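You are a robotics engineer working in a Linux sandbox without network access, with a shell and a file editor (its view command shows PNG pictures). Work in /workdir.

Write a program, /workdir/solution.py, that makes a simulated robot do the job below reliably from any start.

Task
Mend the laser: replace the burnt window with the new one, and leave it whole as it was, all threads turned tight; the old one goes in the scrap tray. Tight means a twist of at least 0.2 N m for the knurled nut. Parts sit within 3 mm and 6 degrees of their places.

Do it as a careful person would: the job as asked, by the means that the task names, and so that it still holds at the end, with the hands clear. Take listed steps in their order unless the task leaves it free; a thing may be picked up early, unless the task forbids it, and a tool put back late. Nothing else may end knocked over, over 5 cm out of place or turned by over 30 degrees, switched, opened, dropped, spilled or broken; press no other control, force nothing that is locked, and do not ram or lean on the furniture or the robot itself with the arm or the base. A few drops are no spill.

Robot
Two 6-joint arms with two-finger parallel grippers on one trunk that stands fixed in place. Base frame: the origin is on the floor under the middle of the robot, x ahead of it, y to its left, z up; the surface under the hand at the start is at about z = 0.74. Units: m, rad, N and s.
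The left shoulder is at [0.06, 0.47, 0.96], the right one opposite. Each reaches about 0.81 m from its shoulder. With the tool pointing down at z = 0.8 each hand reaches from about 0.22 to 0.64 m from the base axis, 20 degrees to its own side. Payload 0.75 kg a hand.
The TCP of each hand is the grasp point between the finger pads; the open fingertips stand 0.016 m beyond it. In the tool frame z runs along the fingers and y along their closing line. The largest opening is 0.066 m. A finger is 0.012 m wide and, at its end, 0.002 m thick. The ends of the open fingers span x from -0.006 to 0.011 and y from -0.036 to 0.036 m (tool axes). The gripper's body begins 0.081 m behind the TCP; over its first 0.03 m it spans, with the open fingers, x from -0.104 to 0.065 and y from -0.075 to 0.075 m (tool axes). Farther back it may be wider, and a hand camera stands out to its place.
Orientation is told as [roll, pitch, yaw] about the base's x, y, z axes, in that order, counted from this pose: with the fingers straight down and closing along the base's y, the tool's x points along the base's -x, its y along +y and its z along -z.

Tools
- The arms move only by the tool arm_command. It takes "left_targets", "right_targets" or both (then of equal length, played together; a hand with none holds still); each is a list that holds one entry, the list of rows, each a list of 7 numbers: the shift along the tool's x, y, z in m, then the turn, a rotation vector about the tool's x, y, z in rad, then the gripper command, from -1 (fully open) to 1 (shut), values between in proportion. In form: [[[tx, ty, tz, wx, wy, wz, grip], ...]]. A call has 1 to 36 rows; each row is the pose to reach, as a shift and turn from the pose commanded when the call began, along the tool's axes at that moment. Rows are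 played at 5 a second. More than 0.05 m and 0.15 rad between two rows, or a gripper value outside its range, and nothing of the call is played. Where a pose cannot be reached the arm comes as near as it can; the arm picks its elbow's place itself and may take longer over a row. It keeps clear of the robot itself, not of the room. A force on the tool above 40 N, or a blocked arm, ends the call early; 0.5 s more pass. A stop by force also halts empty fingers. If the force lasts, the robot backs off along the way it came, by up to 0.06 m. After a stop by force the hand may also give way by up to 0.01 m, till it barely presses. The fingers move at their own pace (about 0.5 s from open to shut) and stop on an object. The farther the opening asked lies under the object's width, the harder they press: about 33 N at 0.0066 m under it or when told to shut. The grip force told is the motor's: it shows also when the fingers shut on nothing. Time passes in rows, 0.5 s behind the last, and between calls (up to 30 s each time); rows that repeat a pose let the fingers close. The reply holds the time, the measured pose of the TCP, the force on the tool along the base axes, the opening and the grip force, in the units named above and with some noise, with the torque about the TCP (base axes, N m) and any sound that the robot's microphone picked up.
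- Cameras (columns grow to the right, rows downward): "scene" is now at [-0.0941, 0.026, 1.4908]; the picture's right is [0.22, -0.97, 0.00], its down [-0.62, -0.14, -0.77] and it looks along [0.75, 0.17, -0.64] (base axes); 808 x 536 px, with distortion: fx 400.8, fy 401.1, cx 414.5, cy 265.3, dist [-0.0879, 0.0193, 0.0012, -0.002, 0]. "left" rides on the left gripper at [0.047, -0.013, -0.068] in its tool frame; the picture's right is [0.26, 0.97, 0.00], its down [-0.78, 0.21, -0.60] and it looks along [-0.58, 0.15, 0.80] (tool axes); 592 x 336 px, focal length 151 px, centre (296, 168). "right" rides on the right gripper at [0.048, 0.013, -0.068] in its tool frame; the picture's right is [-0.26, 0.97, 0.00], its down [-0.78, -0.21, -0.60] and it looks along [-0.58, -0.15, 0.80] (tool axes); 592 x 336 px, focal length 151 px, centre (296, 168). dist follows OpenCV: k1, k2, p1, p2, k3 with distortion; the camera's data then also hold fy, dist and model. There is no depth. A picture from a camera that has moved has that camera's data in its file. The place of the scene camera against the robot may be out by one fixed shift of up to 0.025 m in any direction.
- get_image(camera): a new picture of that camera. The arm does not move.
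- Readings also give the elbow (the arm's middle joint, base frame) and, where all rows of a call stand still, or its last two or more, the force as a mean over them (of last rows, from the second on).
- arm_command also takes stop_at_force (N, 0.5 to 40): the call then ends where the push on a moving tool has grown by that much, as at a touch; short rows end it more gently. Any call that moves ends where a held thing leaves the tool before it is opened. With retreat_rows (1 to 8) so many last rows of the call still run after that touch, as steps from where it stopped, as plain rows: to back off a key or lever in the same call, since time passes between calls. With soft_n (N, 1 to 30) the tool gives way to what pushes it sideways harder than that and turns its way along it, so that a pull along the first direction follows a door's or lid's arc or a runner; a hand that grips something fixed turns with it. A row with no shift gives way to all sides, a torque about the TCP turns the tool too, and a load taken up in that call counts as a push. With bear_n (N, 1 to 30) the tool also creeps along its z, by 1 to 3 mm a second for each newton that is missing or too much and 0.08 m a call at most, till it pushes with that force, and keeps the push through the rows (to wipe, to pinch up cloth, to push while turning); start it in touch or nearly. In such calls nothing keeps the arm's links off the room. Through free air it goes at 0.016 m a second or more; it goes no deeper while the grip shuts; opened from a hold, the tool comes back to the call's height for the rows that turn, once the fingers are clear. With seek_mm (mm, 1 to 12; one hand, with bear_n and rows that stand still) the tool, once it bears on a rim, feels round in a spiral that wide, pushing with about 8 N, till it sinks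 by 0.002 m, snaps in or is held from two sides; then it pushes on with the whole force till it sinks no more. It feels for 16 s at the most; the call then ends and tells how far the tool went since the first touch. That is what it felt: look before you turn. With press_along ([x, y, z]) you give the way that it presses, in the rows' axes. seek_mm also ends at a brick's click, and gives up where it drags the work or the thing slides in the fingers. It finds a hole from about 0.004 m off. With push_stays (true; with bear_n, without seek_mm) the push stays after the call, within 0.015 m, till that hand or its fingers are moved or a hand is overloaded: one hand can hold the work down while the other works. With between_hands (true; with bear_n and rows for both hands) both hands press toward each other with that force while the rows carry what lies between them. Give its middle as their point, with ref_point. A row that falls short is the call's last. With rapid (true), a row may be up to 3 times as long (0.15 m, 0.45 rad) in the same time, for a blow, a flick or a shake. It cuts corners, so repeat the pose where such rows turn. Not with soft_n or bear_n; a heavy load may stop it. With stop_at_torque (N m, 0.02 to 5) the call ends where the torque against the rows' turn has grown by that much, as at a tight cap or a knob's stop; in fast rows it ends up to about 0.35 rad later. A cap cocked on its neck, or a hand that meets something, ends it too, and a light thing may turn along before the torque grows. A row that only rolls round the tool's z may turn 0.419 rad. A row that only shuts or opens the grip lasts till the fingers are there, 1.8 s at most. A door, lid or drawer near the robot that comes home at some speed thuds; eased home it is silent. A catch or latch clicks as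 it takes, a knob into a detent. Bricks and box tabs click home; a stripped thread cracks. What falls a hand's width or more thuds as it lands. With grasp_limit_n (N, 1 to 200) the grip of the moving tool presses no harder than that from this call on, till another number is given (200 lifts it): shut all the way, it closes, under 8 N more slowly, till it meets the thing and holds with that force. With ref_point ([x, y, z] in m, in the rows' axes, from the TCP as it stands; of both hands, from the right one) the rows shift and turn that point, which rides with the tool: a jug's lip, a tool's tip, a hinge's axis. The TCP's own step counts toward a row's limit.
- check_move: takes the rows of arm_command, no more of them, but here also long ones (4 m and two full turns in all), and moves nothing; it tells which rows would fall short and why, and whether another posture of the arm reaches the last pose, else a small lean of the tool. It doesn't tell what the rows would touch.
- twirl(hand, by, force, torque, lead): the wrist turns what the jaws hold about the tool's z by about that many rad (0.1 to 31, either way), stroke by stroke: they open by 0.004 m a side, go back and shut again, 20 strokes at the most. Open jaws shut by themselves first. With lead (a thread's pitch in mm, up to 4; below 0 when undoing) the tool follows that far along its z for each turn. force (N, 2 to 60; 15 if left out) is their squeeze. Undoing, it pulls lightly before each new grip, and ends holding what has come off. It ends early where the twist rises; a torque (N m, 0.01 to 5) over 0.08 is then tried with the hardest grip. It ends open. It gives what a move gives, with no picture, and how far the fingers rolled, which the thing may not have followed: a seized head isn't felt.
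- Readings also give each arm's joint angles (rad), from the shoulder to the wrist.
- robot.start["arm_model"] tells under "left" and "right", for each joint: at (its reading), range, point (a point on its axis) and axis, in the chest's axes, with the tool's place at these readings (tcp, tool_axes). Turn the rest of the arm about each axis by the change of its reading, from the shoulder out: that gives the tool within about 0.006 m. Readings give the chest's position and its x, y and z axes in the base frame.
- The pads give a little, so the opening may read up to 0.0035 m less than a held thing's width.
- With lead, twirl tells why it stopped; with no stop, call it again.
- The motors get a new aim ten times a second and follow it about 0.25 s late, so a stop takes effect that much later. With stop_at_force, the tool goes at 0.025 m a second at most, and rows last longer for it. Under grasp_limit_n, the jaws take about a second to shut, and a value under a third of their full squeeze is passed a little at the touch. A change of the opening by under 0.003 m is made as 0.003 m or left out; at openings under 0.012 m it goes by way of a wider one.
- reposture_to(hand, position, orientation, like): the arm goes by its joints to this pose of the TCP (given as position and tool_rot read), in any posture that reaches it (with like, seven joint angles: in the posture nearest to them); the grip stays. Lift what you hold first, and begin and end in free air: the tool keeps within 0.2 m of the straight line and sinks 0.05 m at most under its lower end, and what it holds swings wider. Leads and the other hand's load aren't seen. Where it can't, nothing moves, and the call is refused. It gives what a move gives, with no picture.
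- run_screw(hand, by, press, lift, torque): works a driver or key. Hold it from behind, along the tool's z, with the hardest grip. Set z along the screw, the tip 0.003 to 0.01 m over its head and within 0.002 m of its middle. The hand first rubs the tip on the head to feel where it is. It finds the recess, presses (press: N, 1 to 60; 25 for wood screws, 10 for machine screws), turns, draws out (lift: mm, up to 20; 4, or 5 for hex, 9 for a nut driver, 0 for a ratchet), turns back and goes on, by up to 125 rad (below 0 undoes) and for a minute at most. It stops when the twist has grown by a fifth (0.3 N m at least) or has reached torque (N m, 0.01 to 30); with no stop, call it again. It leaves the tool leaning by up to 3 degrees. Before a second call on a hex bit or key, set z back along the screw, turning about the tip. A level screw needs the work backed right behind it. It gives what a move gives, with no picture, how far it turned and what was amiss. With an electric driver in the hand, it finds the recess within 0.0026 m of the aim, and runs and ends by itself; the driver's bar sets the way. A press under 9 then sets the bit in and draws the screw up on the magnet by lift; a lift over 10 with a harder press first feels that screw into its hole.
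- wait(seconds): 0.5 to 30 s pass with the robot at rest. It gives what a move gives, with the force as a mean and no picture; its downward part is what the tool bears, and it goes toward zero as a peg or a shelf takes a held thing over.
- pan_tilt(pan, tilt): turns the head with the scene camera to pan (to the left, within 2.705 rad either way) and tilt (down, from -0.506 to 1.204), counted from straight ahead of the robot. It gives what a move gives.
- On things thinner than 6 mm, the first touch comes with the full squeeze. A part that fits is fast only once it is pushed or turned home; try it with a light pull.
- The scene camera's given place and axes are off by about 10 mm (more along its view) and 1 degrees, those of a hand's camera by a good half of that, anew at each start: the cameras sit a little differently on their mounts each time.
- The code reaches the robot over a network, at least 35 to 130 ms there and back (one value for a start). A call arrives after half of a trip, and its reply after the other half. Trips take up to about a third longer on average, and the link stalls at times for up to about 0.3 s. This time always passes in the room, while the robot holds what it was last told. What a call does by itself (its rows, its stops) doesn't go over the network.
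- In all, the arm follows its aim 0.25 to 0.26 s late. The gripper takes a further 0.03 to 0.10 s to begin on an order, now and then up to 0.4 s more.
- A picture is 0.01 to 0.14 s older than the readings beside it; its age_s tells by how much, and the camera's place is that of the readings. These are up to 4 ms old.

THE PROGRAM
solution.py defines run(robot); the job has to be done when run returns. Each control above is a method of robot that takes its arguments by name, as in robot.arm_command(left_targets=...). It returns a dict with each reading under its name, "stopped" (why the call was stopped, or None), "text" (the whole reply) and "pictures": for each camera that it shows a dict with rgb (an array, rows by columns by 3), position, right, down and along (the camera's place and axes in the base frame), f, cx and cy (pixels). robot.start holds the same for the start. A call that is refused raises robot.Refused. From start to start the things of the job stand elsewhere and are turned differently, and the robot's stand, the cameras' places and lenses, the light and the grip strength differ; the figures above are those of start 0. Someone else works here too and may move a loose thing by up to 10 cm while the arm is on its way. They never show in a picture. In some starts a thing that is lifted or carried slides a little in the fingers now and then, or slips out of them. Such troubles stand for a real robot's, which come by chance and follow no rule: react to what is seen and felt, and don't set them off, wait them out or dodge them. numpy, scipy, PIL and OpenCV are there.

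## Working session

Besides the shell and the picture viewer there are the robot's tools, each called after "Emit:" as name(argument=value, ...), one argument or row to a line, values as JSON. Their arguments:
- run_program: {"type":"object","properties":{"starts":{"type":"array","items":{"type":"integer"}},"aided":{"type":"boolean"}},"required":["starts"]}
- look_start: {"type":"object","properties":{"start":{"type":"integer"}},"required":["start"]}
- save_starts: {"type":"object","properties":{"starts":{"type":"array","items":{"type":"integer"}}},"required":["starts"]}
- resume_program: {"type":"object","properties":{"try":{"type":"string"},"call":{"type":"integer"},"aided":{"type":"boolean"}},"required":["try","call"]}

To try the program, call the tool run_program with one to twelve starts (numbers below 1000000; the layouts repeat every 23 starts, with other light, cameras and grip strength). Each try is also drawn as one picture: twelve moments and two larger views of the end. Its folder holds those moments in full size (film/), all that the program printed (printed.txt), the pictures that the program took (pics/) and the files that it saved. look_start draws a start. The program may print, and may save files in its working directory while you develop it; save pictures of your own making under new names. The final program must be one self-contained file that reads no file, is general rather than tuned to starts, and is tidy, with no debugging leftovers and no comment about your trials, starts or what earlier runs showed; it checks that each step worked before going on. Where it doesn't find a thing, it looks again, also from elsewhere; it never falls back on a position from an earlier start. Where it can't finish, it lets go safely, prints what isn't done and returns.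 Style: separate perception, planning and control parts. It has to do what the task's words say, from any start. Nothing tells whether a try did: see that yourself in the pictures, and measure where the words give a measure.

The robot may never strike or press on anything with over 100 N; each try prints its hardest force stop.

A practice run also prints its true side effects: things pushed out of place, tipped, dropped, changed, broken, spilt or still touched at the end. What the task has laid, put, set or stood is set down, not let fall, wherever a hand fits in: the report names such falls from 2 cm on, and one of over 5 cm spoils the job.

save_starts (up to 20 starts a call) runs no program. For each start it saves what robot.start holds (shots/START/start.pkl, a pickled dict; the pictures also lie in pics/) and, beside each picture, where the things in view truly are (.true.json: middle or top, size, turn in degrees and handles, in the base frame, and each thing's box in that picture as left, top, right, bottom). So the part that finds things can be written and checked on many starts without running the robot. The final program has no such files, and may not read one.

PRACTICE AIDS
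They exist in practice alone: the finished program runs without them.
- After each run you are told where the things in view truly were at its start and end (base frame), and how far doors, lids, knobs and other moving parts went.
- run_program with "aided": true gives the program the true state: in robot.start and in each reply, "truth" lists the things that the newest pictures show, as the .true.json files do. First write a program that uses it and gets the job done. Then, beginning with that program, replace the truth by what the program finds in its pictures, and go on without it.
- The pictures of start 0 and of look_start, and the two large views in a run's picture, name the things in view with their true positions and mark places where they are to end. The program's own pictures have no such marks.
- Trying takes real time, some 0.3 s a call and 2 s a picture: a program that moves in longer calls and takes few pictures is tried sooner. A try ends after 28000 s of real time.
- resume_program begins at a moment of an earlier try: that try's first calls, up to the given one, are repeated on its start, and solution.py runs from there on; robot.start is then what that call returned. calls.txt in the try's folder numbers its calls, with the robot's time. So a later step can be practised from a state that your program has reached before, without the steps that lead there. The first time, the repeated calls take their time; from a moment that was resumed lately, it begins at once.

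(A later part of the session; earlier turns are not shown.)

```bash
cd /workdir; cat dev/src/a_geom.py dev/src/b_model.py
```

```text
"""Replaces the burnt window of the laser.

The nuts, the nozzle and the air jet block come off and are parked on the
table, the burnt window goes into the scrap tray, and the laser is put together
again on the new window. The file holds, in this order: geometry, the shapes of
the things, perception, planning, control and the job itself.
"""

import itertools
from collections import namedtuple

import cv2
import numpy as np
from scipy.spatial import ConvexHull
from scipy.spatial.transform import Rotation

MM = 0.001
DEG = np.pi / 180
UP = np.array([0.0, 0.0, 1.0])
TOOL_DOWN = np.diag([-1.0, 1.0, -1.0])
HALF_TURN = np.diag([-1.0, -1.0, 1.0, 1.0])


class Trouble(Exception):
    """A step did not work out."""


class Slipped(Trouble):
    """The held thing has left the fingers."""


# ======================================================================
# Geometry
# ======================================================================

def turn(vector):
    return Rotation.from_rotvec(vector).as_matrix()


def turn_of(matrix):
    return Rotation.from_matrix(matrix).as_rotvec()


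def pose(place=(0, 0, 0), axes=np.eye(3)):
    out = np.eye(4)
    out[:3, :3], out[:3, 3] = axes, place
    return out


def level_pose(place, yaw=0.0):
    return pose(place, turn(UP * yaw))


def inverse(T):
    return pose(-T[:3, :3].T @ T[:3, 3], T[:3, :3].T)


def carry(T, points):
    return np.asarray(points, float) @ T[:3, :3].T + T[:3, 3]


def shifted(T, by):
    return pose(T[:3, 3] + by, T[:3, :3])


def gap(T, goal):
    """The shift and the turn that lead from one pose to another."""
    return goal[:3, 3] - T[:3, 3], turn_of(goal[:3, :3] @ T[:3, :3].T)


def nearest_turn(matrix):
    u, _, v = np.linalg.svd(matrix)
    return u @ v


def yaw_of(T):
    return np.arctan2(T[1, 0], T[0, 0])


def tilt_of(T):
    return np.arccos(np.clip(T[2, 2], -1, 1))


def unit(vector):
    return np.asarray(vector, float) / max(np.linalg.norm(vector), 1e-12)


def wrap(angle, period=2 * np.pi):
    return (angle + period / 2) % period - period / 2


def ramp(value, start, end):
    return np.clip((value - start) / (end - start), 0, 1)


def grid(*axes):
    return np.array(list(itertools.product(*axes)), float)


def apart(T, other):
    """The level distance between two poses."""
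    return np.linalg.norm(T[:2, 3] - other[:2, 3])


def line_marks(start, end, count):
    """Points along a straight edge, with their tangents."""
    start, end = np.array(start, float), np.array(end, float)
    share = (np.arange(count) + 0.5) / count
    return start + share[:, None] * (end - start), np.tile(unit(end - start), (count, 1))


def ring_marks(centre, radius, count):
    """Points around a level circle, with their tangents."""
    angle = (np.arange(count) + 0.5) * 2 * np.pi / count
    cos, sin = np.cos(angle), np.sin(angle)
    return np.array(centre) + radius * np.c_[cos, sin, 0 * cos], np.c_[-sin, cos, 0 * cos]


class Hull:
    """A convex solid that hides what lies behind it; margin swells it."""

    def __init__(self, corners, margin):
        self.corners = corners
        self.planes = np.unique(ConvexHull(corners).equations.round(7), axis=0)
        self.planes[:, 3] -= margin

    def marks(self, eye):
        return []

    def swollen(self, margin):
        return Hull(self.corners, margin)

    def clearance(self, points):
        return (points @ self.planes[:, :3].T + self.planes[:, 3]).max(axis=1).min()

    def hides(self, eye, points):
        rate = (points - eye) @ self.planes[:, :3].T
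        rate = np.where(abs(rate) < 1e-12, 1e-12, rate)
        cut = -(self.planes[:, :3] @ eye + self.planes[:, 3]) / rate
        enter = np.where(rate < 0, cut, 0).max(axis=1)
        leave = np.where(rate > 0, cut, 1).min(axis=1)
        return np.maximum(enter, 0) < np.minimum(leave, 1)


class Box(Hull):
    """A box about the z axis, with so many marks on its x, y and z edges."""

    def __init__(self, half_x, half_y, low, high, counts=(12, 26, 3)):
        corners = grid((-half_x, half_x), (-half_y, half_y), (low, high))
        super().__init__(corners, -0.3 * MM)
        self.edges = [line_marks(corners[i], corners[i + bit], count)
                      for bit, count in zip((4, 2, 1), counts) for i in range(8)
                      if count and not i & bit]

    def marks(self, eye):
        return self.edges


class Cone:
    """An upright cylinder or cut cone, with so many marks on its lower rim, upper rim and flanks."""

    def __init__(self, centre, low, high, radius, top_radius=None, counts=(28, 28, 6)):
        self.centre, self.low, self.high = np.array(centre, float), low, high
        self.radius, self.top_radius = radius, top_radius or radius
        self.slope = (self.top_radius - radius) / (high - low)
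        self.counts = counts

    def marks(self, eye):
        out = [ring_marks((*self.centre, self.low), self.radius, self.counts[0]),
               ring_marks((*self.centre, self.high), self.top_radius, self.counts[1])]
        away = eye[:2] - self.centre
        cos = (self.radius + self.slope * (eye[2] - self.low)) / max(np.linalg.norm(away), 1e-6)
        if abs(cos) < 1:
            for angle in np.arctan2(away[1], away[0]) + np.arccos(cos) * np.array([-1, 1]):
                way = np.array([np.cos(angle), np.sin(angle)])
                out.append(line_marks((*self.centre + self.radius * way, self.low),
                                      (*self.centre + self.top_radius * way, self.high),
                                      self.counts[2]))
        return out

    def hides(self, eye, points):
        skin = 0.3 * MM
        ray = points - eye
        rise = np.where(abs(ray[:, 2]) < 1e-9, 1e-9, ray[:, 2])
        ends = np.sort(np.clip((np.array([[self.low + skin], [self.high - skin]]) - eye[2]) / rise, 0, 1), 0)
        radius = self.radius - skin + self.slope * (eye[2] - self.low)
        away = eye[:2] - self.centre
        a = (ray[:, :2] ** 2).sum(axis=1) - (self.slope * rise) ** 2
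        b = ray[:, :2] @ away - radius * self.slope * rise
        at = np.vstack([ends, np.clip(-b / np.maximum(a, 1e-12), *ends)])
        inside = (a * at ** 2 + 2 * b * at + away @ away - radius ** 2).min(axis=0) < 0
        return inside & (ends[1] > ends[0])


class Drawing:
    """Edges on a surface: holes, labels."""

    def __init__(self, *edges):
        self.edges = list(edges)

    def marks(self, eye):
        return self.edges

    def hides(self, eye, points):
        return np.zeros(len(points), bool)


# ======================================================================
# What the things look like. Each has its origin in the middle of its
# underside, z up and y along its length.
# ======================================================================

TABLE_Z = 0.74
STUD_Y, STUD_TOP = 48 * MM, 126 * MM
THREAD_START = 121 * MM
BODY_TOP, LASER_TOP = 80 * MM, 147 * MM
PLATE_X, PLATE_Y = 22 * MM, 60 * MM
NUT_NECK, NUT_HEIGHT, NUT_RADIUS = 13 * MM, 25.6 * MM, 12.7 * MM
BASE_HALF = (49.2 * MM, 84.2 * MM)
TRAY_FLOOR = 4 * MM


def plate_shape(thickness, *extras):
    holes = [ring_marks((0, y, thickness), 4 * MM, 10) for y in (-STUD_Y, STUD_Y)]
    return [Box(PLATE_X, PLATE_Y, 0, thickness), Drawing(*holes), *extras]


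def body_shape():
    label = np.array([(-25.5, -43.4, 43.4), (-25.5, 43.4, 43.4), (-25.5, 43.4, 69.8), (-25.5, -43.4, 69.8)]) * MM
    shape = [Box(*BASE_HALF, 0, 9.6 * MM, (24, 36, 0)),
             Box(25.4 * MM, 60.3 * MM, 9.6 * MM, BODY_TOP, (12, 26, 12)),
             Box(35.3 * MM, 44.4 * MM, 9.6 * MM, 35.6 * MM, (14, 14, 3)),
             Drawing(*[line_marks(label[i - 1], label[i], (5, 20)[i % 2]) for i in range(4)])]
    shape += [Cone((x * 38.2 * MM, y * 75 * MM), 9.6 * MM, 14.8 * MM, 4.2 * MM, counts=(8, 8, 1))
              for x in (-1, 1) for y in (-1, 1)]
    for y in (-STUD_Y, STUD_Y):
        shape += [Cone((0, y), BODY_TOP, STUD_TOP - 1.5 * MM, 3 * MM, counts=(6, 6, 10)),
                  Cone((0, y), STUD_TOP - 1.5 * MM, STUD_TOP, 3 * MM, 1.8 * MM, counts=(6, 6, 1))]
    return shape


BODY = body_shape()
STUD_END = [Cone((0, 0), 0, 9.5 * MM, 3 * MM, counts=(10, 10, 8)),
            Cone((0, 0), 9.5 * MM, 11 * MM, 3 * MM, 1.8 * MM, counts=(1, 14, 1))]
BODY_BULK = BODY[:3] + [Box(4 * MM, STUD_Y + 4 * MM, BODY_TOP, STUD_TOP)]


# How well colours match; they come as redness, blueness and brightness against the table.
def red(colours):
    return ramp(colours[..., 0] + colours[..., 1], 0.4, 0.7) * ramp(colours[..., 0], 0.3, 0.5)


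def copper(colours):
    return ramp(colours[..., 0], 0.1, 0.25) * ramp(colours[..., 1], -0.03, -0.15)


def blue(colours):
    return ramp(colours[..., 1] - colours[..., 0], 0.45, 0.8)


def grey(colours):
    return ramp(colours[..., 1] - colours[..., 0], 0.08, 0.17) * (1 - blue(colours)) * ramp(colours[..., 2], -1.4, -0.9)


def bare(colours):
    return (abs(colours[..., 0]) < 0.09) & (abs(colours[..., 1]) < 0.09)


# half: half the outline; level: the height at which its colour is looked for; width: what the
# fingers read on it; tips: how far over its underside the fingertips hold it.
Kind = namedtuple("Kind", "shape colour half height level mass width tips")
NUT = Kind([Cone((0, 0), 0, NUT_NECK, 6.7 * MM, counts=(6, 1, 2)),
            Cone((0, 0), NUT_NECK, 24.9 * MM, NUT_RADIUS, counts=(12, 40, 2)),
            Cone((0, 0), 24.9 * MM, NUT_HEIGHT, NUT_RADIUS, 12 * MM, counts=(1, 40, 1))],
           grey, (NUT_RADIUS, NUT_RADIUS), NUT_HEIGHT, 23 * MM, 0.05, 24.3 * MM, 12 * MM)
NOZZLE = Kind(plate_shape(7.2 * MM, Cone((0, 0), 7.2 * MM, 35.2 * MM, 16 * MM, 6.7 * MM)),
              copper, (PLATE_X, PLATE_Y), 35.2 * MM, 5 * MM, 0.5, 43.5 * MM, 2.5 * MM)
BLOCK = Kind(plate_shape(14.8 * MM), grey, (PLATE_X, PLATE_Y), 14.8 * MM, 8 * MM, 0.25, 43.5 * MM, 4.5 * MM)
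WINDOW = Kind(plate_shape(13 * MM, Drawing(ring_marks((0, 0, 13 * MM), 14.5 * MM, 16))),
              blue, (PLATE_X, PLATE_Y), 13 * MM, 7 * MM, 0.2, 43.5 * MM, 5 * MM)
TRAY = Kind([Box(57 * MM, 87 * MM, 0, 30 * MM, (20, 30, 0))], red, (57 * MM, 87 * MM), 30 * MM, 15 * MM, 0, 0, 0)
TRAY_WALLS = [Hull(grid(xs, ys, (0, 30)) * MM, 0) for side in (-1, 1) for xs, ys in
              (((50 * side, 57 * side), (-87, 87)), ((-57, 57), (80 * side, 87 * side)))]

# A finger in the tool frame, y counted outward from its pad: the two corners
# of its end, then points on its far edge and on its back.
FINGER = np.array([(8.3, 0.5, 16.5), (-1.3, 0.1, 15.3), (-25.6, 6.7, -51.8), (18.7, 25.8, -37.9)]) * MM
FINGER_BLADE = np.vstack([FINGER, np.array([(18.7, 2, -37.9), (-25.6, 30, -51.8)]) * MM])
FINGER_ROOT = np.array([(x, y, z) for y in (3, 31) for x, z in
                        ((16, -30), (25, -36), (25, -50), (5, -85), (-30, -85), (-27, -52))]) * MM
FINGERTIP = np.array([3.5, 0, 16]) * MM
# The near face of the gripper's body: its rail, and the bracket that crosses it.
PALM = np.vstack([grid(np.linspace(-28, 28, 7), np.linspace(-75, 75, 19), [-81]),
                  grid(np.linspace(-104, 65, 22), np.linspace(-28, 28, 7), [-81])]) * MM


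def finger_shape(opening):
    return [Hull((part + (0, opening / 2, 0)) * (1, side, 1), 1.2 * MM)
            for part in (FINGER_BLADE, FINGER_ROOT) for side in (-1, 1)]


def finger_points(opening):
    """Points spread over both fingers."""
    pairs = np.array([pair for part in (FINGER_BLADE, FINGER_ROOT) for pair in itertools.combinations(part, 2)])
    points = np.vstack([pairs[:, 0] + share * (pairs[:, 1] - pairs[:, 0]) for share in np.linspace(0, 1, 6)])
    return np.vstack([(points + (0, opening / 2, 0)) * (1, side, 1) for side in (-1, 1)])


def finger_marks(opening):
    """Marks on the fingers' outline; the tangents run with the dark side on one hand."""
    edges = []
    for side in (-1, 1):
        corner = (FINGER + (0, opening / 2, 0)) * (1, side, 1)
        for i, j, count, begin, end in ((0, 1, 5, 0.2, 0.8), (1, 2, 24, 0.04, 0.9), (3, 0, 16, 0.3, 0.95)):
            run = corner[j] - corner[i]
            points, tangents = line_marks(corner[i] + begin * run, corner[i] + end * run, count)
            edges.append((points, tangents * side))
    return [np.vstack(part) for part in zip(*edges)]
```

```bash
cd /workdir; cat dev/src/c_view.py
```

```text
# ======================================================================
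# Perception: fitting shapes to the edges in a picture
# ======================================================================

def camera_pose(picture):
    return pose(picture["position"], nearest_turn(np.array([picture["right"], picture["down"], picture["along"]]).T))


class View:
    """One picture, the pose of its camera and the things known to block its sight."""

    def __init__(self, picture, camera, screens=()):
        self.rgb = np.asarray(picture["rgb"])
        self.camera, self.screens = camera, list(screens)
        self.focal = np.array([picture["f"], picture.get("fy", picture["f"])], float)
        self.centre = np.array([picture["cx"], picture["cy"]]) - 0.5
        self.warp = np.array(picture.get("dist", np.zeros(5)), float)
        self.size = np.array(self.rgb.shape[1::-1])
        level = max(np.percentile(self.rgb[::4, ::4].mean(axis=2), 80), 30.0)
        light = self.rgb.astype(np.float32) / np.float32(level)
        r, _, b = cv2.split(cv2.GaussianBlur(light, (0, 0), 1.0))
        # Edges are looked for in the three colours and in the hue, which parts steel from shadow.
        self.tone = np.dstack([cv2.GaussianBlur(np.sqrt(0.6 * light + 0.01), (0, 0), 0.6), 1.5 * (b - r) / (b + r + 0.25)])
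        self._ridges = None

    def correct(self, motion):
        """Moves the camera, and the screens that ride with it."""
        self.camera = motion @ self.camera
        self.screens = [(shape, motion @ T) for shape, T in self.screens]

    def pixels(self, points):
        """Where points of the camera frame show."""
        flat = points[..., :2] / np.maximum(points[..., 2:], 1e-4)
        if self.warp.any():
            k1, k2, p1, p2, k3 = self.warp
            x, y = np.clip(flat[..., 0], -3, 3), np.clip(flat[..., 1], -3, 3)
            r2 = x * x + y * y
            swell = 1 + r2 * (k1 + r2 * (k2 + r2 * k3))
            flat = np.stack([x * swell + 2 * p1 * x * y + p2 * (r2 + 2 * x * x),
                             y * swell + p1 * (r2 + 2 * y * y) + 2 * p2 * x * y], -1)
        return flat * self.focal + self.centre

    def project(self, points):
        return self.pixels(carry(inverse(self.camera), points))

    def normals(self, points, tangents):
        run = self.pixels(points + 1e-5 * tangents) - self.pixels(points)
        run /= np.linalg.norm(run, axis=-1, keepdims=True) + 1e-15
        return np.stack([-run[..., 1], run[..., 0]], -1)

    def shows(self, points, screens=()):
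        """Which points are in the picture and behind nothing."""
        eye = self.camera[:3, 3]
        local = carry(inverse(self.camera), points)
        at = self.pixels(local)
        clear = (local[:, 2] > 0.01) & (at > 3).all(axis=1) & (at < self.size - 4).all(axis=1)
        for shape, T in self.screens + list(screens):
            back = inverse(T)
            for solid in shape:
                clear[clear] = ~solid.hides(carry(back, eye), carry(back, points[clear]))
        return clear

    def marks(self, things):
        """The edge points of (shape, pose) pairs that can be seen, with their tangents."""
        points, tangents = [], []
        for shape, T in things:
            eye = carry(inverse(T), self.camera[:3, 3])
            for edge in (edge for solid in shape for edge in solid.marks(eye)):
                points.append(carry(T, edge[0]))
                tangents.append(edge[1] @ T[:3, :3].T)
        points, tangents = np.vstack(points), np.vstack(tangents)
        clear = self.shows(points, things)
        return points[clear], tangents[clear]

    def edges_across(self, at, normals, reach, rising=False):
        """Offsets and strengths of the edges along each normal; rising keeps dark-to-light ones."""
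        steps = np.arange(-reach - 0.5, reach + 0.6, 0.5)
        along = np.c_[-normals[:, 1], normals[:, 0]]
        profile = 0
        for side in (-1, 0, 1):
            grid = (at[:, None] + steps[:, None] * normals[:, None] + side * along[:, None]).astype(np.float32)
            profile = profile + cv2.remap(self.tone, grid[..., 0], grid[..., 1], cv2.INTER_LINEAR,
                                          borderMode=cv2.BORDER_REPLICATE)
        slope = (profile[:, 2:] - profile[:, :-2]) / 3
        slope = slope[..., :3].mean(axis=2) if rising else np.linalg.norm(slope, axis=2)
        before, peak, after = slope[:, :-2], slope[:, 1:-1], slope[:, 2:]
        found = (peak > before) & (peak >= after) & (peak > 0.015)
        offset = steps[2:-2] + 0.25 * (before - after) / np.minimum(before - 2 * peak + after, -1e-9)
        return np.where(found, offset, 1e3), np.where(found, np.minimum(peak / 0.06, 1), 0)

    def ridges(self):
        """Blurred edge strength for eight directions of the normal."""
        if self._ridges is None:
            dx, dy = (cv2.Sobel(self.tone, cv2.CV_32F, *order, scale=1 / 8) for order in ((1, 0), (0, 1)))
            xx, xy, yy = (dx * dx).sum(axis=2), (dx * dy).sum(axis=2), (dy * dy).sum(axis=2)
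            strength = np.clip((np.sqrt(xx + yy) - 0.012) / 0.04, 0, 1)
            angle = np.arctan2(2 * xy, xx - yy) / 2
            self._ridges = np.array([cv2.GaussianBlur(strength * np.cos(angle - k * np.pi / 8) ** 16, (0, 0), 2.0)
                                     for k in range(8)])
        return self._ridges


class Fit:
    """Slides a rigid group of things until its edges lie on those of a view.

    The group turns about and shifts along the axes of pivot; doubt holds the
    standard deviations of those three turns and three shifts. Afterwards
    motion is the correction found, score the share of marks that met an edge
    and count the number of marks in sight.
    """

    NOISE_PX = 2.0

    def __init__(self, view, things, pivot, doubt, tries=4):
        self.view, self.things, self.pivot = view, things, pivot
        self.doubt = np.array(doubt, float)
        self.motion, self.score, self.count = np.eye(4), 0.0, 0
        self.spread = self.doubt
        trials = [self._refine(start, (2.5, 1.8, 1.2)) for start in self._starts(tries)]
        trials = [trial for trial in trials if trial]
        best = trials and self._refine(max(trials, key=self._merit)[0], (1.2, 0.9, 0.8))
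        if best:
            self.change, self.score, self.count, self.spread = best
            self.motion = self._motion(self.change)

    def _motion(self, change):
        return self.pivot @ pose(change[3:], turn(change[:3])) @ inverse(self.pivot)

    def _merit(self, trial):
        return trial[1] - 0.004 * ((trial[0] / self.doubt) ** 2).sum()

    def _marks(self, change):
        motion = self._motion(change)
        return self.view.marks([(shape, motion @ T) for shape, T in self.things])

    def _starts(self, tries):
        """The prior guess, and the best distinct ones of many guesses around it."""
        starts = [np.zeros(6)]
        points, tangents = self._marks(starts[0])
        if tries < 2 or len(points) < 12:
            return starts
        view, dice = self.view, np.random.default_rng(1)
        few = dice.permutation(len(points))[:160]
        to_camera = inverse(view.camera)
        normals = view.normals(carry(to_camera, points[few]), tangents[few] @ to_camera[:3, :3].T)
        layer = np.round(np.arctan2(normals[:, 1], normals[:, 0]) * 8 / np.pi).astype(int) % 8
        local = carry(inverse(self.pivot), points[few])
        guesses = dice.normal(size=(400 * tries, 6)) * self.doubt * 1.2
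        for narrowing in (0.35, 0.15, 0):
            moved = local @ turn(guesses[:, :3]).transpose(0, 2, 1) + guesses[:, None, 3:]
            at = view.pixels(carry(to_camera @ self.pivot, moved))
            cell = np.clip(np.round(at), 0, view.size - 1).astype(int)
            merit = view.ridges()[layer, cell[..., 1], cell[..., 0]].mean(axis=1)
            order = np.argsort(0.001 * ((guesses / self.doubt) ** 2).sum(axis=1) - merit)
            if narrowing:
                kept = guesses[order[:10 * tries]]
                spawn = np.repeat(kept, 20, axis=0)
                guesses = np.vstack([kept, spawn + dice.normal(size=spawn.shape) * self.doubt * narrowing])
        chosen = []
        for i in order[:40 * tries]:
            if len(chosen) < tries and all(np.linalg.norm(at[i] - at[j], axis=1).mean() > 2.5 for j in chosen):
                chosen.append(i)
        return starts + list(guesses[chosen])

    def _edges(self, at, normals, reach):
        return self.view.edges_across(at, normals, reach)

    def _refine(self, change, widths):
        view, to_camera = self.view, inverse(self.view.camera)
        axes = to_camera[:3, :3] @ self.pivot[:3, :3]
        prior = np.diag(self.doubt ** -2.0)
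        for width in widths:
            points, tangents = self._marks(change)
            if len(points) < 12:
                return None
            points = carry(to_camera, points)
            normals = view.normals(points, tangents @ to_camera[:3, :3].T)
            offset, strength = self._edges(view.pixels(points), normals, np.ceil(2.5 * width + 1))
            depth = points[:, 2:]
            pull = view.focal[0] / depth * np.c_[normals, -(normals * points[:, :2]).sum(axis=1)[:, None] / depth]
            lever = points - carry(to_camera @ self.pivot, change[3:])
            slopes = np.c_[np.cross(lever, pull) @ axes, pull @ axes]
            step = np.zeros(6)
            for _ in range(4):
                miss = offset - (slopes @ step)[:, None]
                vote = strength * np.exp(-0.5 * (miss / width) ** 2)
                total = vote.sum(axis=1)
                weighted = slopes.T * (total / (total + 0.2) / self.NOISE_PX ** 2)
                stiffness = weighted @ slopes + prior
                mean_miss = (vote * miss).sum(axis=1) / (total + 1e-9)
                step += np.linalg.solve(stiffness, weighted @ mean_miss - prior @ (change + step))
            change = change + step
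        return change, vote.max(axis=1).mean(), len(points), np.sqrt(np.diag(np.linalg.inv(stiffness)))


class FingerFit(Fit):
    """Fits the outline of the dark fingers, with the tool frame as the world."""

    NOISE_PX = 1.0

    def __init__(self, view, opening, doubt):
        self.outline = finger_marks(opening)
        super().__init__(view, [], view.camera, doubt, tries=6)

    def _marks(self, change):
        motion = self._motion(change)
        points, tangents = carry(motion, self.outline[0]), self.outline[1] @ motion[:3, :3].T
        clear = self.view.shows(points)
        return points[clear], tangents[clear]

    def _edges(self, at, normals, reach):
        return self.view.edges_across(at, normals, reach, rising=True)
```

```bash
cd /workdir; cat dev/src/d_survey.py
```

```text
# ======================================================================
# Perception: finding things by their colour, and the cameras on the hands
# ======================================================================

class Overview:
    """A view laid out on a level grid, its colours taken relative to the table's."""

    STEP = 3 * MM
    CORNER = np.array([0.15, -0.6])
    CELLS = np.stack(np.meshgrid(np.arange(190), np.arange(420), indexing="ij"), -1) * STEP + CORNER
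    RIM = 11 * MM

    def __init__(self, view):
        self.view = view
        self.logs = np.log(cv2.GaussianBlur(view.rgb.astype(np.float32), (0, 0), 0.6) + 8)
        self.table = np.zeros(3, np.float32)
        colours, seen = self.layer(0)
        lit = seen & (abs(self.CELLS - (0.42, 0)) < (0.2, 0.5)).all(axis=2) & (colours[..., 2] > np.log(45))
        if lit.any():
            self.table = np.median(colours[lit], axis=0)

    def sample(self, points):
        """Redness, blueness and brightness at rows of points, and which are in sight."""
        at = self.view.project(points).astype(np.float32)
        r, g, b = cv2.split(cv2.remap(self.logs, at[..., 0], at[..., 1], cv2.INTER_LINEAR))
        seen = self.view.shows(points.reshape(-1, 3)).reshape(r.shape)
        return np.dstack([r - g, b - g, (r + g + b) / 3]) - self.table, seen

    def layer(self, height):
        return self.sample(np.dstack([self.CELLS, np.full(self.CELLS.shape[:2], TABLE_Z + height)]))

    def bare_table(self):
        """Which cells show nothing but the table."""
        colours, seen = self.layer(0)
        return seen & bare(cv2.blur(colours, (3, 3)))

    def patch(self, T, half, height):
        """The colours seen on a level patch of a thing."""
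        points = grid(np.linspace(-half[0], half[0], 9), np.linspace(-half[1], half[1], 15), [height])
        colours, seen = self.sample(carry(T, points)[None])
        return colours[seen]

    def shows(self, kind, T):
        """Whether the colour of that kind shows at a pose."""
        colours = self.patch(T, np.array(kind.half) * 0.75, kind.height if kind is NUT else 2 * kind.level)
        return len(colours) > 10 and kind.colour(colours).mean() > 0.4

    def is_clear(self, T):
        """Whether the glass of a window is pale, not sooty."""
        colours = self.patch(T, (6 * MM, 6 * MM), WINDOW.height)
        return len(colours) > 10 and np.median(colours[:, 2]) > -0.35

    def search(self, kind, height=0.0, count=4):
        """The poses at which a patch of that kind's colour and outline stands out, the best first."""
        colours, seen = self.layer(height + kind.level)
        match, seen = (kind.colour(colours) * seen).astype(np.float32), seen.astype(np.float32)
        spill = min(kind.level, kind.height - kind.level)
        reach = int(np.hypot(*np.add(kind.half, spill + self.RIM)) / self.STEP)
        around = np.stack(np.mgrid[-reach:reach + 1, -reach:reach + 1], -1) * self.STEP
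        yaws = [0.0] if kind is NUT else np.arange(-90, 90, 5) * DEG
        merits = []
        for yaw in yaws:
            local = around @ turn(UP * yaw)[:2, :2]
            beyond = np.linalg.norm(local, axis=2) - NUT_RADIUS if kind is NUT else (abs(local) - kind.half).max(axis=2)
            inner = ramp(beyond, self.STEP / 2, -self.STEP / 2)
            rim = ramp(beyond, 0, 2 * spill) * (beyond < spill + self.RIM)
            means = []
            for mask, least in ((inner, 0.6), (rim, 0.5)):
                mask = (mask / mask.sum()).astype(np.float32)
                means.append(cv2.filter2D(match, -1, mask) / np.maximum(cv2.filter2D(seen, -1, mask), least))
            merits.append(means[0] - 1.5 * means[1])
        merit, best_yaw = np.max(merits, axis=0), np.argmax(merits, axis=0)
        found = []
        while len(found) < count and merit.max() > 0.4:
            cell = np.unravel_index(merit.argmax(), merit.shape)
            found.append(level_pose((*self.CELLS[cell], TABLE_Z + height), yaws[best_yaw[cell]]))
            merit[np.linalg.norm(self.CELLS - self.CELLS[cell], axis=2) < kind.half[1] + self.RIM] = 0
        return found


def fit_thing(view, shape, T, doubt, tries=4):
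    """The pose of a thing that is expected at T, or None if it does not show there."""
    fit = Fit(view, [(shape, T)], T, doubt, tries)
    return fit.motion @ T if fit.score > 0.55 and fit.count >= 20 else None


def find_part(view, part, others):
    """Searches a whole view for a loose part; others are the solids known to be elsewhere."""
    view.screens += [([solid.swollen(5 * MM) for solid in shape], T) for shape, T in others]
    overview, kind = Overview(view), part.kind
    guesses = overview.search(kind)
    if part.pose is not None:
        guesses.sort(key=lambda guess: apart(guess, part.pose))
    for guess in guesses:
        if kind is not NUT and part.pose is not None and guess[:3, 0] @ part.pose[:3, 0] < 0:
            guess = guess @ HALF_TURN
        found = fit_thing(view, kind.shape, guess, [0.01, 0.01, 0.001 if kind is NUT else 0.08, 6 * MM, 6 * MM, 2 * MM])
        if found is not None and (kind is not WINDOW or overview.is_clear(found) == part.clean):
            return level_pose((*found[:2, 3], TABLE_Z), yaw_of(found))
    return None


class Scout:
    """The scene camera, set right by the laser."""

    def __init__(self, robot):
        self.robot, self.error = robot, np.eye(4)

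    def view(self):
        picture = self.robot.get_image(camera="scene")["pictures"]["scene"]
        return View(picture, self.error @ camera_pose(picture))

    def find_laser(self, things, seat):
        """The pose of the whole laser, given in its own frame with the seat of its nozzle."""
        for pan in (0.0, 0.3, -0.3):
            self.robot.pan_tilt(pan=pan, tilt=0.82)
            view = self.view()
            for guess in Overview(view).search(NOZZLE, seat[2, 3]):
                guess = guess @ inverse(seat)
                fit = Fit(view, [(shape, guess @ T) for shape, T in things], guess,
                          [0.01, 0.01, 0.06, 10 * MM, 7 * MM, 10 * MM], 6)
                if fit.score > 0.58:
                    seen = fit.motion @ guess
                    laser = level_pose((*seen[:2, 3], TABLE_Z), yaw_of(seen))
                    self.error = laser @ inverse(seen) @ self.error
                    return laser
        raise Trouble("the laser is not in sight")


class Eye:
    """The camera on a hand. Its fingers tell how it is mounted, the laser where the hand truly is."""

    def __init__(self, robot, arm):
        self.robot, self.arm, self.mount = robot, arm, None

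    def _picture(self):
        return self.robot.get_image(camera=self.arm.side)["pictures"][self.arm.side]

    def calibrate(self):
        picture = self._picture()
        view = View(picture, inverse(self.arm.reading) @ camera_pose(picture))
        fit = FingerFit(view, self.arm.opening, [0.006] * 3 + [4 * MM, 4 * MM, 10 * MM])
        if fit.score > 0.75:
            self.mount = inverse(fit.motion) @ view.camera
        return self.mount is not None

    def view(self):
        tool = self.arm.tool
        return View(self._picture(), tool @ self.mount, [(finger_shape(max(self.arm.opening, 0)), tool)])

    def sight(self, view, things, angle, distance, tries=3):
        """Corrects the arm's pose by things whose places are known; tells whether they showed."""
        tool = self.arm.tool
        fit = Fit(view, things, pose(tool[:3, 3]), [angle] * 3 + [distance] * 3, tries)
        if fit.score < 0.55 or fit.count < 25:
            return False
        self.arm.believe(inverse(fit.motion) @ tool)
        view.correct(inverse(fit.motion))
        return True
```

```bash
cd /workdir; cat dev/src/e_chain.py dev/src/e_plan.py
```

```text
# ======================================================================
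# Planning: what an arm can reach
# ======================================================================

BASE, SHOULDER, ELBOW, ROLL = 0, 1, 2, 5
HAND_LENGTH = 0.1997
FULL_OPENING = 66 * MM


def hand_pose(place, yaw, lean=(0, 0, 0)):
    return pose(place, turn(lean) @ turn(UP * yaw) @ TOOL_DOWN)


def heading(T):
    """Splits a tool's orientation into its yaw and its lean."""
    axis = np.cross(UP, -T[:3, 2])
    lean = unit(axis) * np.arctan2(np.linalg.norm(axis), -T[2, 2])
    return yaw_of(turn(-lean) @ T[:3, :3] @ TOOL_DOWN), lean


def wrist_of(T):
    return T[:3, 3] - HAND_LENGTH * T[:3, 2]


def shares(steps):
    """How much of a move of so many steps is done after each row, easing in and out."""
    speeds = np.ones(int(steps) + 1)
    if steps > 2:
        speeds = np.r_[0.25, 0.5, 0.75, speeds[2:], 0.65, 0.3]
    return np.cumsum(speeds) / speeds.sum()


class Chain:
    """The six turning joints of one arm, as the robot describes them."""

    JOINTS = [0, 1, 3, 4, 5, 6]
    REACH = 0.603

    def __init__(self, start, side):
        model = start["arm_model"][side]
        chest = pose(start["chest position"], np.array(start["chest axes"]).T)
        self.rest = np.array(model["at"])[self.JOINTS]
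        self.range = np.array(model["range"])[self.JOINTS]
        self.points = carry(chest, np.array(model["point"])[self.JOINTS])
        self.axes = np.array([unit(chest[:3, :3] @ model["axis"][j]) for j in self.JOINTS])
        self.home = chest @ pose(model["tcp"], nearest_turn(np.array(model["tool_axes"]).T))
        self.shoulder, self.sign = self.points[SHOULDER], 1 if side == "left" else -1

    def tool(self, angles):
        """The tool's pose, and how it shifts and turns with each joint."""
        T, axes, points = np.eye(4), [], []
        for axis, point, spin in zip(self.axes, self.points, turn(self.axes * (angles - self.rest)[:, None])):
            axes.append(T[:3, :3] @ axis)
            points.append(carry(T, point))
            T = T @ pose(point - spin @ point, spin)
        T = T @ self.home
        return T, np.vstack([np.cross(axes, T[:3, 3] - np.array(points)).T, np.array(axes).T])

    def solve(self, goal, angles):
        """The joint angles for a pose, in the posture of the given ones."""
        for _ in range(40):
            T, rates = self.tool(angles)
            miss = np.concatenate(gap(T, goal))
            if abs(miss).max() < 1e-5:
                break
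            step = np.linalg.solve(rates.T @ rates + 1e-6 * np.eye(6), rates.T @ miss)
            angles = angles + step / max(1, abs(step).max() / 0.25)
            angles[ELBOW] = max(angles[ELBOW], 0.3)
        return angles

    def with_shoulder(self, angles, shoulder):
        """The same place of the tool from another shoulder angle, at the cost of a slight tilt."""
        rates = self.tool(angles)[1] * np.array([1, 1, 1, 0.02, 0.02, 0.02])[:, None]
        change = shoulder - angles[SHOULDER]
        others = np.linalg.lstsq(np.delete(rates, SHOULDER, axis=1), -rates[:, SHOULDER] * change, rcond=None)[0]
        return angles + np.insert(others, SHOULDER, change)

    def arc(self, angles, shoulder, elbow):
        """Poses along a turn of shoulder and elbow, with the hand's orientation kept."""
        start = self.tool(angles)[0]
        change = np.array([0, shoulder, elbow, 0, 0, 0])
        return [shifted(start, wrist_of(self.tool(angles + share * change)[0]) - wrist_of(start))
                for share in shares(max(abs(shoulder) / 0.035, abs(elbow) / 0.07))]

    def tuck(self, T, by):
        """Poses that swing the hand toward the shoulder about the wrist."""
        axis = unit(np.cross(UP, wrist_of(T) - self.shoulder))
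        about = pose(wrist_of(T))
        return [about @ pose(axes=turn(axis * by * share)) @ inverse(about) @ T for share in shares(by / 0.1)]

    def radius(self, T):
        return np.linalg.norm((T[:3, 3] - self.shoulder)[:2])

    def stretch(self, T):
        return np.linalg.norm(wrist_of(T) - self.shoulder)

    def bearing(self, T):
        away = wrist_of(T) - self.shoulder
        return np.arctan2(-self.sign * away[1], away[0])

    def roll(self, T):
        return wrap(self.bearing(T) + self.sign * heading(T)[0])

    def within_reach(self, T, stretch=REACH):
        """Leans a pose about its TCP until the wrist can be there."""
        for _ in range(6):
            excess = self.stretch(T) - stretch
            if excess < 1e-5:
                break
            axis = np.cross(T[:3, 2], unit(wrist_of(T) - self.shoulder))
            T = pose(T[:3, 3], turn(axis * excess / HAND_LENGTH / max(axis @ axis, 0.2)) @ T[:3, :3])
        return T

    def reaches(self, T, stretch=0.59):
        """Whether a pose leaves every joint some room."""
        if not 0.2 < self.stretch(T) < stretch or abs(self.roll(T)) > 2.85:
            return False
        angles = self.solve(T, np.array([self.bearing(T), 0.6, 1.2, 0.0, 1.3, self.roll(T)]))
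        room = np.minimum(angles - self.range[:, 0], self.range[:, 1] - angles)
        return bool((room > (0.1, 0.04, 0.1, 0.1, 0.1, 0.12)).all())

    def path(self, start, goal, pace):
        """Poses along the straight way, turning as the roll joint allows."""
        (yaw0, lean0), (yaw1, lean1) = heading(start), heading(goal)
        swing = wrap(yaw1 - yaw0)
        needed = self.sign * (self.roll(goal) - self.roll(start) - self.bearing(goal) + self.bearing(start))
        swing += 2 * np.pi * np.round((needed - swing) / (2 * np.pi))
        shift = goal[:3, 3] - start[:3, 3]
        steps = max(np.linalg.norm(shift) / pace, abs(swing) / 0.125, np.linalg.norm(lean1 - lean0) / 0.1)
        return [hand_pose(start[:3, 3] + s * shift, yaw0 + s * swing, lean0 + s * (lean1 - lean0))
                for s in shares(steps)]


# ======================================================================
# Planning: what lies where, how to grip it and where to put it
# ======================================================================

# The tool's pose as seen from the middle of the pads' hold on a nut.
FROM_PADS = pose((0, 0, -9 * MM))
NUT_PADS = NUT.tips + FINGERTIP[2] + FROM_PADS[2, 3]


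def plate_grip(kind, way, lean=0.25, cant=0.0, along=0.0):
    """The tool's pose on a plate, gripped across; way +1 leans the wrist toward the plate's +y."""
    return hand_pose((0, along, kind.tips), way * np.pi / 2, (-way * lean, cant, 0)) @ pose(-FINGERTIP)


def nut_grip(yaw, lean=0.0):
    return level_pose((0, 0, NUT_PADS), yaw) @ hand_pose((0, 0, 0), 0, (0, lean, 0)) @ FROM_PADS


def squared(hold):
    """A part's pose in the tool frame once the pads have centred it, with its x along their closing line."""
    x, z = np.array([0, np.copysign(1, hold[1, 0]), 0]), unit(hold[:3, 2] * (1, 0, 1))
    return pose(hold[:3, 3] * (1, 0, 1), np.c_[x, np.cross(z, x), z])


def stroke_pose(arm, place, way):
    """The tool's pose on a nut whose underside is at place, ready for a half turn; way +1 is clockwise.

    Where the arm cannot hold the hand upright, it leans about the pads.
    """
    pads = place + UP * NUT_PADS
    yaw = way * np.pi / 2 - arm.chain.sign * arm.chain.bearing(hand_pose(pads, 0))
    T = hand_pose(pads, yaw) @ FROM_PADS
    for _ in range(3):
        T = pose(pads, arm.as_true(arm.chain.within_reach(arm.as_read(T), 0.597))[:3, :3]) @ FROM_PADS
    return T


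def opening_for(kind):
    """How far the fingers open to come down around a part."""
    return kind.width + 20 * MM


class Part:
    """A loose thing: pose is where it was last seen, seated whether it is on the studs."""

    def __init__(self, name, kind, seat=(0, 0, 0), seated=False, clean=False):
        self.name, self.kind, self.seat, self.seated, self.clean = name, kind, pose(seat), seated, clean
        self.pose, self.half_turns = None, 0
        self.half = np.add(kind.half, (0, 11 * MM if kind is BLOCK else 0))
        self.bulk = TRAY_WALLS if kind is TRAY else [Box(*self.half, 0, kind.height)]


class Bench:
    """What is known of the things on the table."""

    NEAREST, WIDEST = 0.295, 0.545
    CLEARANCE = 5 * MM

    def __init__(self):
        self.tray = Part("scrap tray", TRAY)
        self.new = Part("new window", WINDOW, (0, 0, BODY_TOP), clean=True)
        self.burnt = Part("burnt window", WINDOW, (0, 0, BODY_TOP), seated=True)
        self.block = Part("air jet block", BLOCK, (0, 0, 93 * MM), seated=True)
        self.nozzle = Part("nozzle", NOZZLE, (0, 0, 107.8 * MM), seated=True)
        self.nuts = [Part("left nut", NUT, (0, STUD_Y, 115 * MM), seated=True),
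                     Part("right nut", NUT, (0, -STUD_Y, 115 * MM), seated=True)]
        self.parts = [self.tray, self.new, self.burnt, self.block, self.nozzle, *self.nuts]
        self.bare = None
        self.place_laser(np.eye(4))

    def place_laser(self, laser):
        self.laser = laser
        for part in self.parts:
            if part.seated:
                part.pose = self.seat(part)

    def seat(self, part):
        return self.laser @ part.seat

    def seat_for(self, part, grip, arm):
        """The seat of a plate, turned end for end if the wrist would else lie on the far side."""
        return min((self.seat(part), self.seat(part) @ HALF_TURN), key=lambda P: arm.chain.stretch(P @ grip))

    @property
    def top(self):
        return TABLE_Z + (LASER_TOP if self.nozzle.seated else STUD_TOP)

    @property
    def plates(self):
        """The plates that are on the studs."""
        return [part for part in self.parts if part.seated and part.kind is not NUT]

    def _others(self, *parts):
        return [part for part in self.parts if part.pose is not None and part not in parts]

    def laser_things(self, *without):
        return [(BODY, self.laser)] + [(p.kind.shape, p.pose) for p in self._others(*without) if p.seated]

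    def solids(self, *without):
        return [(BODY_BULK, self.laser)] + [(p.bulk, p.pose) for p in self._others(*without)]

    def in_tray(self, part):
        return part.pose is not None and all(abs(carry(inverse(self.tray.pose), part.pose[:3, 3])[:2]) < (0.04, 0.06))

    def hand_fits(self, arm, T, part):
        """Whether the open hand can be at T, touching nothing but the part."""
        fingers, palm = carry(T, finger_points(opening_for(part.kind))), carry(T, PALM)
        if palm[:, 2].min() < TABLE_Z + 0.025 or fingers[:, 2].min() < TABLE_Z or abs(palm[:, 1]).max() > self.WIDEST:
            return False
        if not arm.reaches(T, stretch=0.588):
            return False
        points = np.vstack([fingers, palm])
        return all(solid.clearance(carry(inverse(P), points)) > self.CLEARANCE
                   for shape, P in self.solids(part) for solid in shape)

    def grips(self, arm, part, P):
        """The tool's possible poses in the frame of a part that lies at P, the easiest first."""
        if part.kind is NUT:
            easy = arm.chain.sign * np.pi / 2 - yaw_of(P)
            options = [(abs(swing) + 20 * abs(lean), nut_grip(easy + swing, lean))
                       for swing in np.arange(-3, 3.1, 0.5) for lean in (0, 0.2, -0.2, 0.4, -0.4)]
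        else:
            easy = arm.chain.sign * np.sign(P[1, 1])
            options = [(abs(lean - 0.25) + 5 * abs(cant) + 12 * abs(along) + 0.2 * (way != easy),
                        plate_grip(part.kind, way, lean, cant, along))
                       for way in (1, -1) for lean in (0.25, 0.1, 0.4, 0.55, 0, -0.15, -0.3, -0.45)
                       for cant in (0, 0.1, -0.1) for along in (0, 0.018, -0.018, 0.034, -0.034)
                       if not along or part.kind is not NOZZLE]
        options.sort(key=lambda option: option[0])
        return (grip for _, grip in options if self.hand_fits(arm, P @ grip, part))

    @staticmethod
    def suits_laser(part, grip):
        """Whether a part that is held so can be put on the studs."""
        if part.kind is NUT:
            return tilt_of(grip @ pose(axes=TOOL_DOWN)) < 0.1
        lean = (grip[:3, :3].T @ -UP)[:2]
        return -0.45 < lean[0] < -0.15 and abs(lean[1]) < 0.08 and abs(grip[1, 3]) < 0.018

    def _room(self, part, reserved):
        """For each cell of an Overview, how far the bare table reaches around it."""
        free = self.bare.copy()
        for half, T in [(BASE_HALF, self.laser)] + [(p.half, p.pose) for p in self._others(part)] + reserved:
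            free &= (abs((Overview.CELLS - T[:2, 3]) @ T[:2, :2]) > half).any(axis=2)
        return cv2.distanceTransform(free.astype(np.uint8), cv2.DIST_L2, 5) * Overview.STEP

    def spots(self, arm, part, grip, reserved, shared=False):
        """Poses on the bare table at which an arm can put a part down, the best first.

        Shared ones lie between the arms. The others keep to the arm's own side,
        to leave the middle free.
        """
        room = self._room(part, reserved)
        places = grid(np.arange(self.NEAREST, self.laser[0, 3] + 0.02, 0.01), np.arange(-0.45, 0.455, 0.01))
        own, other = (np.linalg.norm(places * (1, side) - arm.chain.shoulder[:2], axis=1) for side in (1, -1))
        cost = 4 * np.maximum(own - 0.5, 0) + 4 * np.maximum(0.32 - own, 0)
        if shared:
            cost += 3 * np.maximum(other - 0.5, 0)
        else:
            cost += np.maximum(0.66 - other, 0) + 0.3 * np.linalg.norm(places - self.laser[:2, 3], axis=1)
        outline = grid(np.linspace(-1, 1, 3), np.linspace(-1, 1, 7)) * part.half
        easy = arm.chain.sign * np.pi / 2 - heading(grip)[0]
        options = []
        for swing in np.arange(-3, 5) * np.pi / 4:
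            covered = places[:, None] + outline @ turn(UP * (easy + swing))[:2, :2].T
            least = room[tuple(np.round((covered - Overview.CORNER) / Overview.STEP).astype(int).T)].min(axis=0)
            total = cost + 0.12 * abs(swing) - 5 * np.minimum(least, 0.036)
            usable = (least > 0.022) & (own < (0.53 if part.kind is NOZZLE else 0.62))
            options += [(total[i], i, easy + swing) for i in np.flatnonzero(usable)]
        for _, i, yaw in sorted(options)[:600]:
            spot = level_pose((*places[i], TABLE_Z), yaw)
            if self.hand_fits(arm, spot @ grip, part):
                yield spot
```

```bash
cd /workdir; cat dev/src/f_arm.py
```

```text
# ======================================================================
# Control: one arm
# ======================================================================

# How fast each joint's lead is learnt: in free air, on the studs, against a stop.
FREE = np.array([0.5, 0.7, 0.35, 0.4, 0.35, 0.4])
GUIDED = np.array([0.0, 0.7, 0.3, 0.0, 0.0, 0.0])
BLOCKED = np.zeros(6)


def grip_for(opening):
    return float(np.clip(1 - 2 * opening / FULL_OPENING, -1, 1))


class Arm:
    """Moves a hand to true poses in spite of soft, sticking joints.

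    The motors' readings differ from the truth by twist and offset, which
    sightings keep up to date. A joint is ordered past its aim by the sag it has
    shown and, when it has to move, by its play as well. The shoulder can only
    move in jumps, so it stays put while the other joints do the fine work.
    """

    STAY, EASY_ELBOW = 0.011, 1.15
    SAG_PER_KG = np.array([0, -0.03, -0.015, 0, 0, 0])
    PLAY = np.array([0.0015, 0.022, 0.003, 0.003, 0.003, 0.006])
    SMALLEST = np.array([0.0006, 0.003, 0.002, 0.002, 0.002, 0.003])

    def __init__(self, robot, side):
        self.robot, self.side, self.chain = robot, side, Chain(robot.start, side)
        self.twist, self.offset = np.eye(3), np.zeros(3)
        self.grip, self.mass = -1.0, 0.0
        self.sag, self.play = np.array([0, -0.022, 0, 0, 0, 0]), self.PLAY.copy()
        self._note(robot.start)
        self.order, self.aim = self.angles, self.angles

    def _note(self, reply):
        def value(name):
            return np.array(reply[f"{self.side}_{name}"], float)
        self.reading = pose(value("position"), Rotation.from_euler("xyz", value("tool_rot")).as_matrix() @ TOOL_DOWN)
        self.angles = self.chain.solve(self.reading, value("joint angles")[Chain.JOINTS])
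        self.opening, self.force = float(value("width")), value("wrist_force")
        self.torque = value("wrist_torque")

    def anchor(self):
        """Makes the commanded pose a known one."""
        self._note(self.robot.reposture_to(
            hand=self.side, position=self.reading[:3, 3].tolist(),
            orientation=Rotation.from_matrix(self.reading[:3, :3] @ TOOL_DOWN).as_euler("xyz").tolist(),
            like=np.insert(self.order, 2, 0.0).tolist()))

    # ---- readings and truth

    @property
    def tool(self):
        return self.as_true(self.reading)

    @property
    def aimed(self):
        return self.as_true(self.chain.tool(self.aim)[0])

    @property
    def twisting(self):
        """The clockwise torque that the hand puts on what it holds."""
        return -float(self.torque @ self.reading[:3, 2])

    def as_true(self, T):
        return pose(T[:3, 3] + self.offset, self.twist @ T[:3, :3])

    def as_read(self, T):
        return pose(T[:3, 3] - self.offset, self.twist.T @ T[:3, :3])

    def believe(self, tool):
        """Takes tool as the true pose at the present readings."""
        self.twist = tool[:3, :3] @ self.reading[:3, :3].T
        self.offset = tool[:3, 3] - self.reading[:3, 3]

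    def reaches(self, T, **limits):
        return self.chain.reaches(self.as_read(T), **limits)

    # ---- joint orders

    def _play(self, orders, grips, **options):
        """Sends joint orders as rows of allowed length; tells whether all were played."""
        rows, last = [], self.order
        for order, grip in zip(orders, grips):
            order = np.clip(order, self.chain.range[:, 0] + 0.005, self.chain.range[:, 1] - 0.005)
            shift, spin = gap(self.chain.tool(last)[0], self.chain.tool(order)[0])
            only_roll = not (order - last)[:ROLL].any()
            count = 1 + int(max(np.linalg.norm(shift) / 0.045, np.linalg.norm(spin) / (0.41 if only_roll else 0.145),
                                abs(order - last)[SHOULDER] / 0.07, abs(order - last)[ELBOW] / 0.1))
            rows += [(last + (order - last) * (i + 1) / count, grip) for i in range(count)]
            last = order
        while rows:
            count = next((i for i, row in enumerate(rows[:36]) if abs(row[0] - self.order).sum() > 4.5), 36)
            batch, rows = rows[:count], rows[count:]
            back = inverse(self.chain.tool(self.order)[0])
            steps = [(back @ self.chain.tool(order)[0], grip) for order, grip in batch]
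            targets = [[float(v) for v in (*T[:3, 3], *turn_of(T[:3, :3]), grip)] for T, grip in steps]
            reply = self.robot.arm_command(**{f"{self.side}_targets": [targets]}, **options)
            self._note(reply)
            self.order, self.grip = batch[-1]
            if reply["stopped"] or "out of reach" in reply["text"]:
                self.order = self.aim = self.angles
                if "left the tool" in (reply["stopped"] or ""):
                    raise Slipped("it slipped out of the fingers")
                if "stop_at_torque" not in options or "torque" not in (reply["stopped"] or ""):
                    raise Trouble(f"the {self.side} arm did not get through")
                return False
        return True

    def _follow(self, poses, learn, stay):
        aims = [self.aim]
        for T in poses:
            aims.append(self.chain.solve(self.chain.within_reach(T), aims[-1]))
        aims, before = np.array(aims[1:]), self.angles
        sinking = aims[:, SHOULDER] - before[SHOULDER]
        if sinking.max() < stay and -sinking.min() < (0.06 if self._strained() else stay):
            aims = np.array([self.chain.with_shoulder(aim, before[SHOULDER]) for aim in aims])
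        orders, reached, ways = [], before, np.zeros(6)
        for aim in aims:
            moves = abs(aim - reached) > self.SMALLEST
            ways, reached = np.where(moves, np.sign(aim - reached), ways), np.where(moves, aim, reached)
            orders.append(aim + self.sag + ways * self.play)
        slack = (orders[0] - aims[0] + before - self.order)[SHOULDER]
        if abs(slack) > 0.015:
            orders.insert(0, self.order + slack * np.eye(6)[SHOULDER])
        if ways[SHOULDER]:
            orders += [orders[-1], orders[-1], orders[-1] - ways * self.play * np.eye(6)[SHOULDER]]
        self._play(orders, [self.grip] * len(orders))
        self.aim = aims[-1]
        trail = learn * np.clip(self.aim - self.angles, -0.02, 0.02)
        trail[SHOULDER] *= abs(ways[SHOULDER])
        self.sag = np.clip(self.sag + trail * (1 - 0.25 * abs(ways)), -0.08, 0.05)
        self.play = np.clip(self.play + 0.25 * trail * ways, 0.7 * self.PLAY, 1.4 * self.PLAY)

    def _strained(self):
        """Whether the load is too far out for the shoulder to raise it."""
        return self.mass > 0.35 and self.chain.radius(self.reading) > 0.57

    def _draw_in(self, goal):
        """Shortens a long reach by one joint at a time.

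        If the shoulder rises while the nearly straight elbow bends, their
        friction reads as a force that stops the arm.
        """
        aim = self.chain.solve(self.chain.within_reach(goal), self.aim)
        bend = min(aim[ELBOW], self.EASY_ELBOW) - self.aim[ELBOW]
        rise = self.angles[SHOULDER] - aim[SHOULDER]
        if self._strained():
            if rise < 0.06:
                return
            self._follow(self.chain.tuck(self.chain.tool(self.aim)[0], 0.5), BLOCKED, 0.06)
        if bend > 0.05 and rise > 2 * self.STAY:
            spare = min(0.15 * bend, max(self.aim[ELBOW] - 0.45, 0))
            self._follow(self.chain.arc(self.aim, -0.52 * bend, -spare), FREE, 0)
            self._follow(self.chain.arc(self.aim, 0, bend + spare), BLOCKED, 3 * self.STAY)

    # ---- moves

    def glide(self, goal, pace=0.03, learn=FREE, stay=STAY):
        """Goes straight to a true pose; the shoulder stays if it would turn by less than stay."""
        if learn is FREE:
            self._draw_in(self.as_read(goal))
        start = self.chain.tool(self.aim)[0]
        self._follow(self.chain.path(start, self.as_read(goal), pace), learn, stay)

    def settle(self, goal, near=1.0 * MM, height=1.5 * MM, level=1.4 * DEG, rounds=8):
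        """Repeats the aim until the readings show the hand there."""
        goal = self.as_true(self.chain.within_reach(self.as_read(goal)))
        for left in range(rounds, -1, -1):
            shift, spin = gap(self.tool, goal)
            if np.linalg.norm(shift[:2]) < near and abs(shift[2]) < height and np.linalg.norm(spin) < level:
                return True
            if left:
                self.glide(goal, pace=0.01)
        return False

    def bear(self, mass):
        """Allows for a load of that mass from now on."""
        self.sag = self.sag + (mass - self.mass) * self.SAG_PER_KG
        self.mass = mass

    def open_to(self, opening, **options):
        self._play([self.order] * 2, [grip_for(opening)] * 2, **options)

    def spin(self, by, step=0.4, **options):
        """Rolls the hand about its own axis, clockwise as seen from behind."""
        count = int(abs(by) / step) + 1
        change = -self.chain.sign * by * np.eye(6)[ROLL]
        self.aim = self.aim + change
        orders = [self.order + change * (i + 1) / count for i in range(count)]
        return self._play(orders, [self.grip] * len(orders), **options)
```

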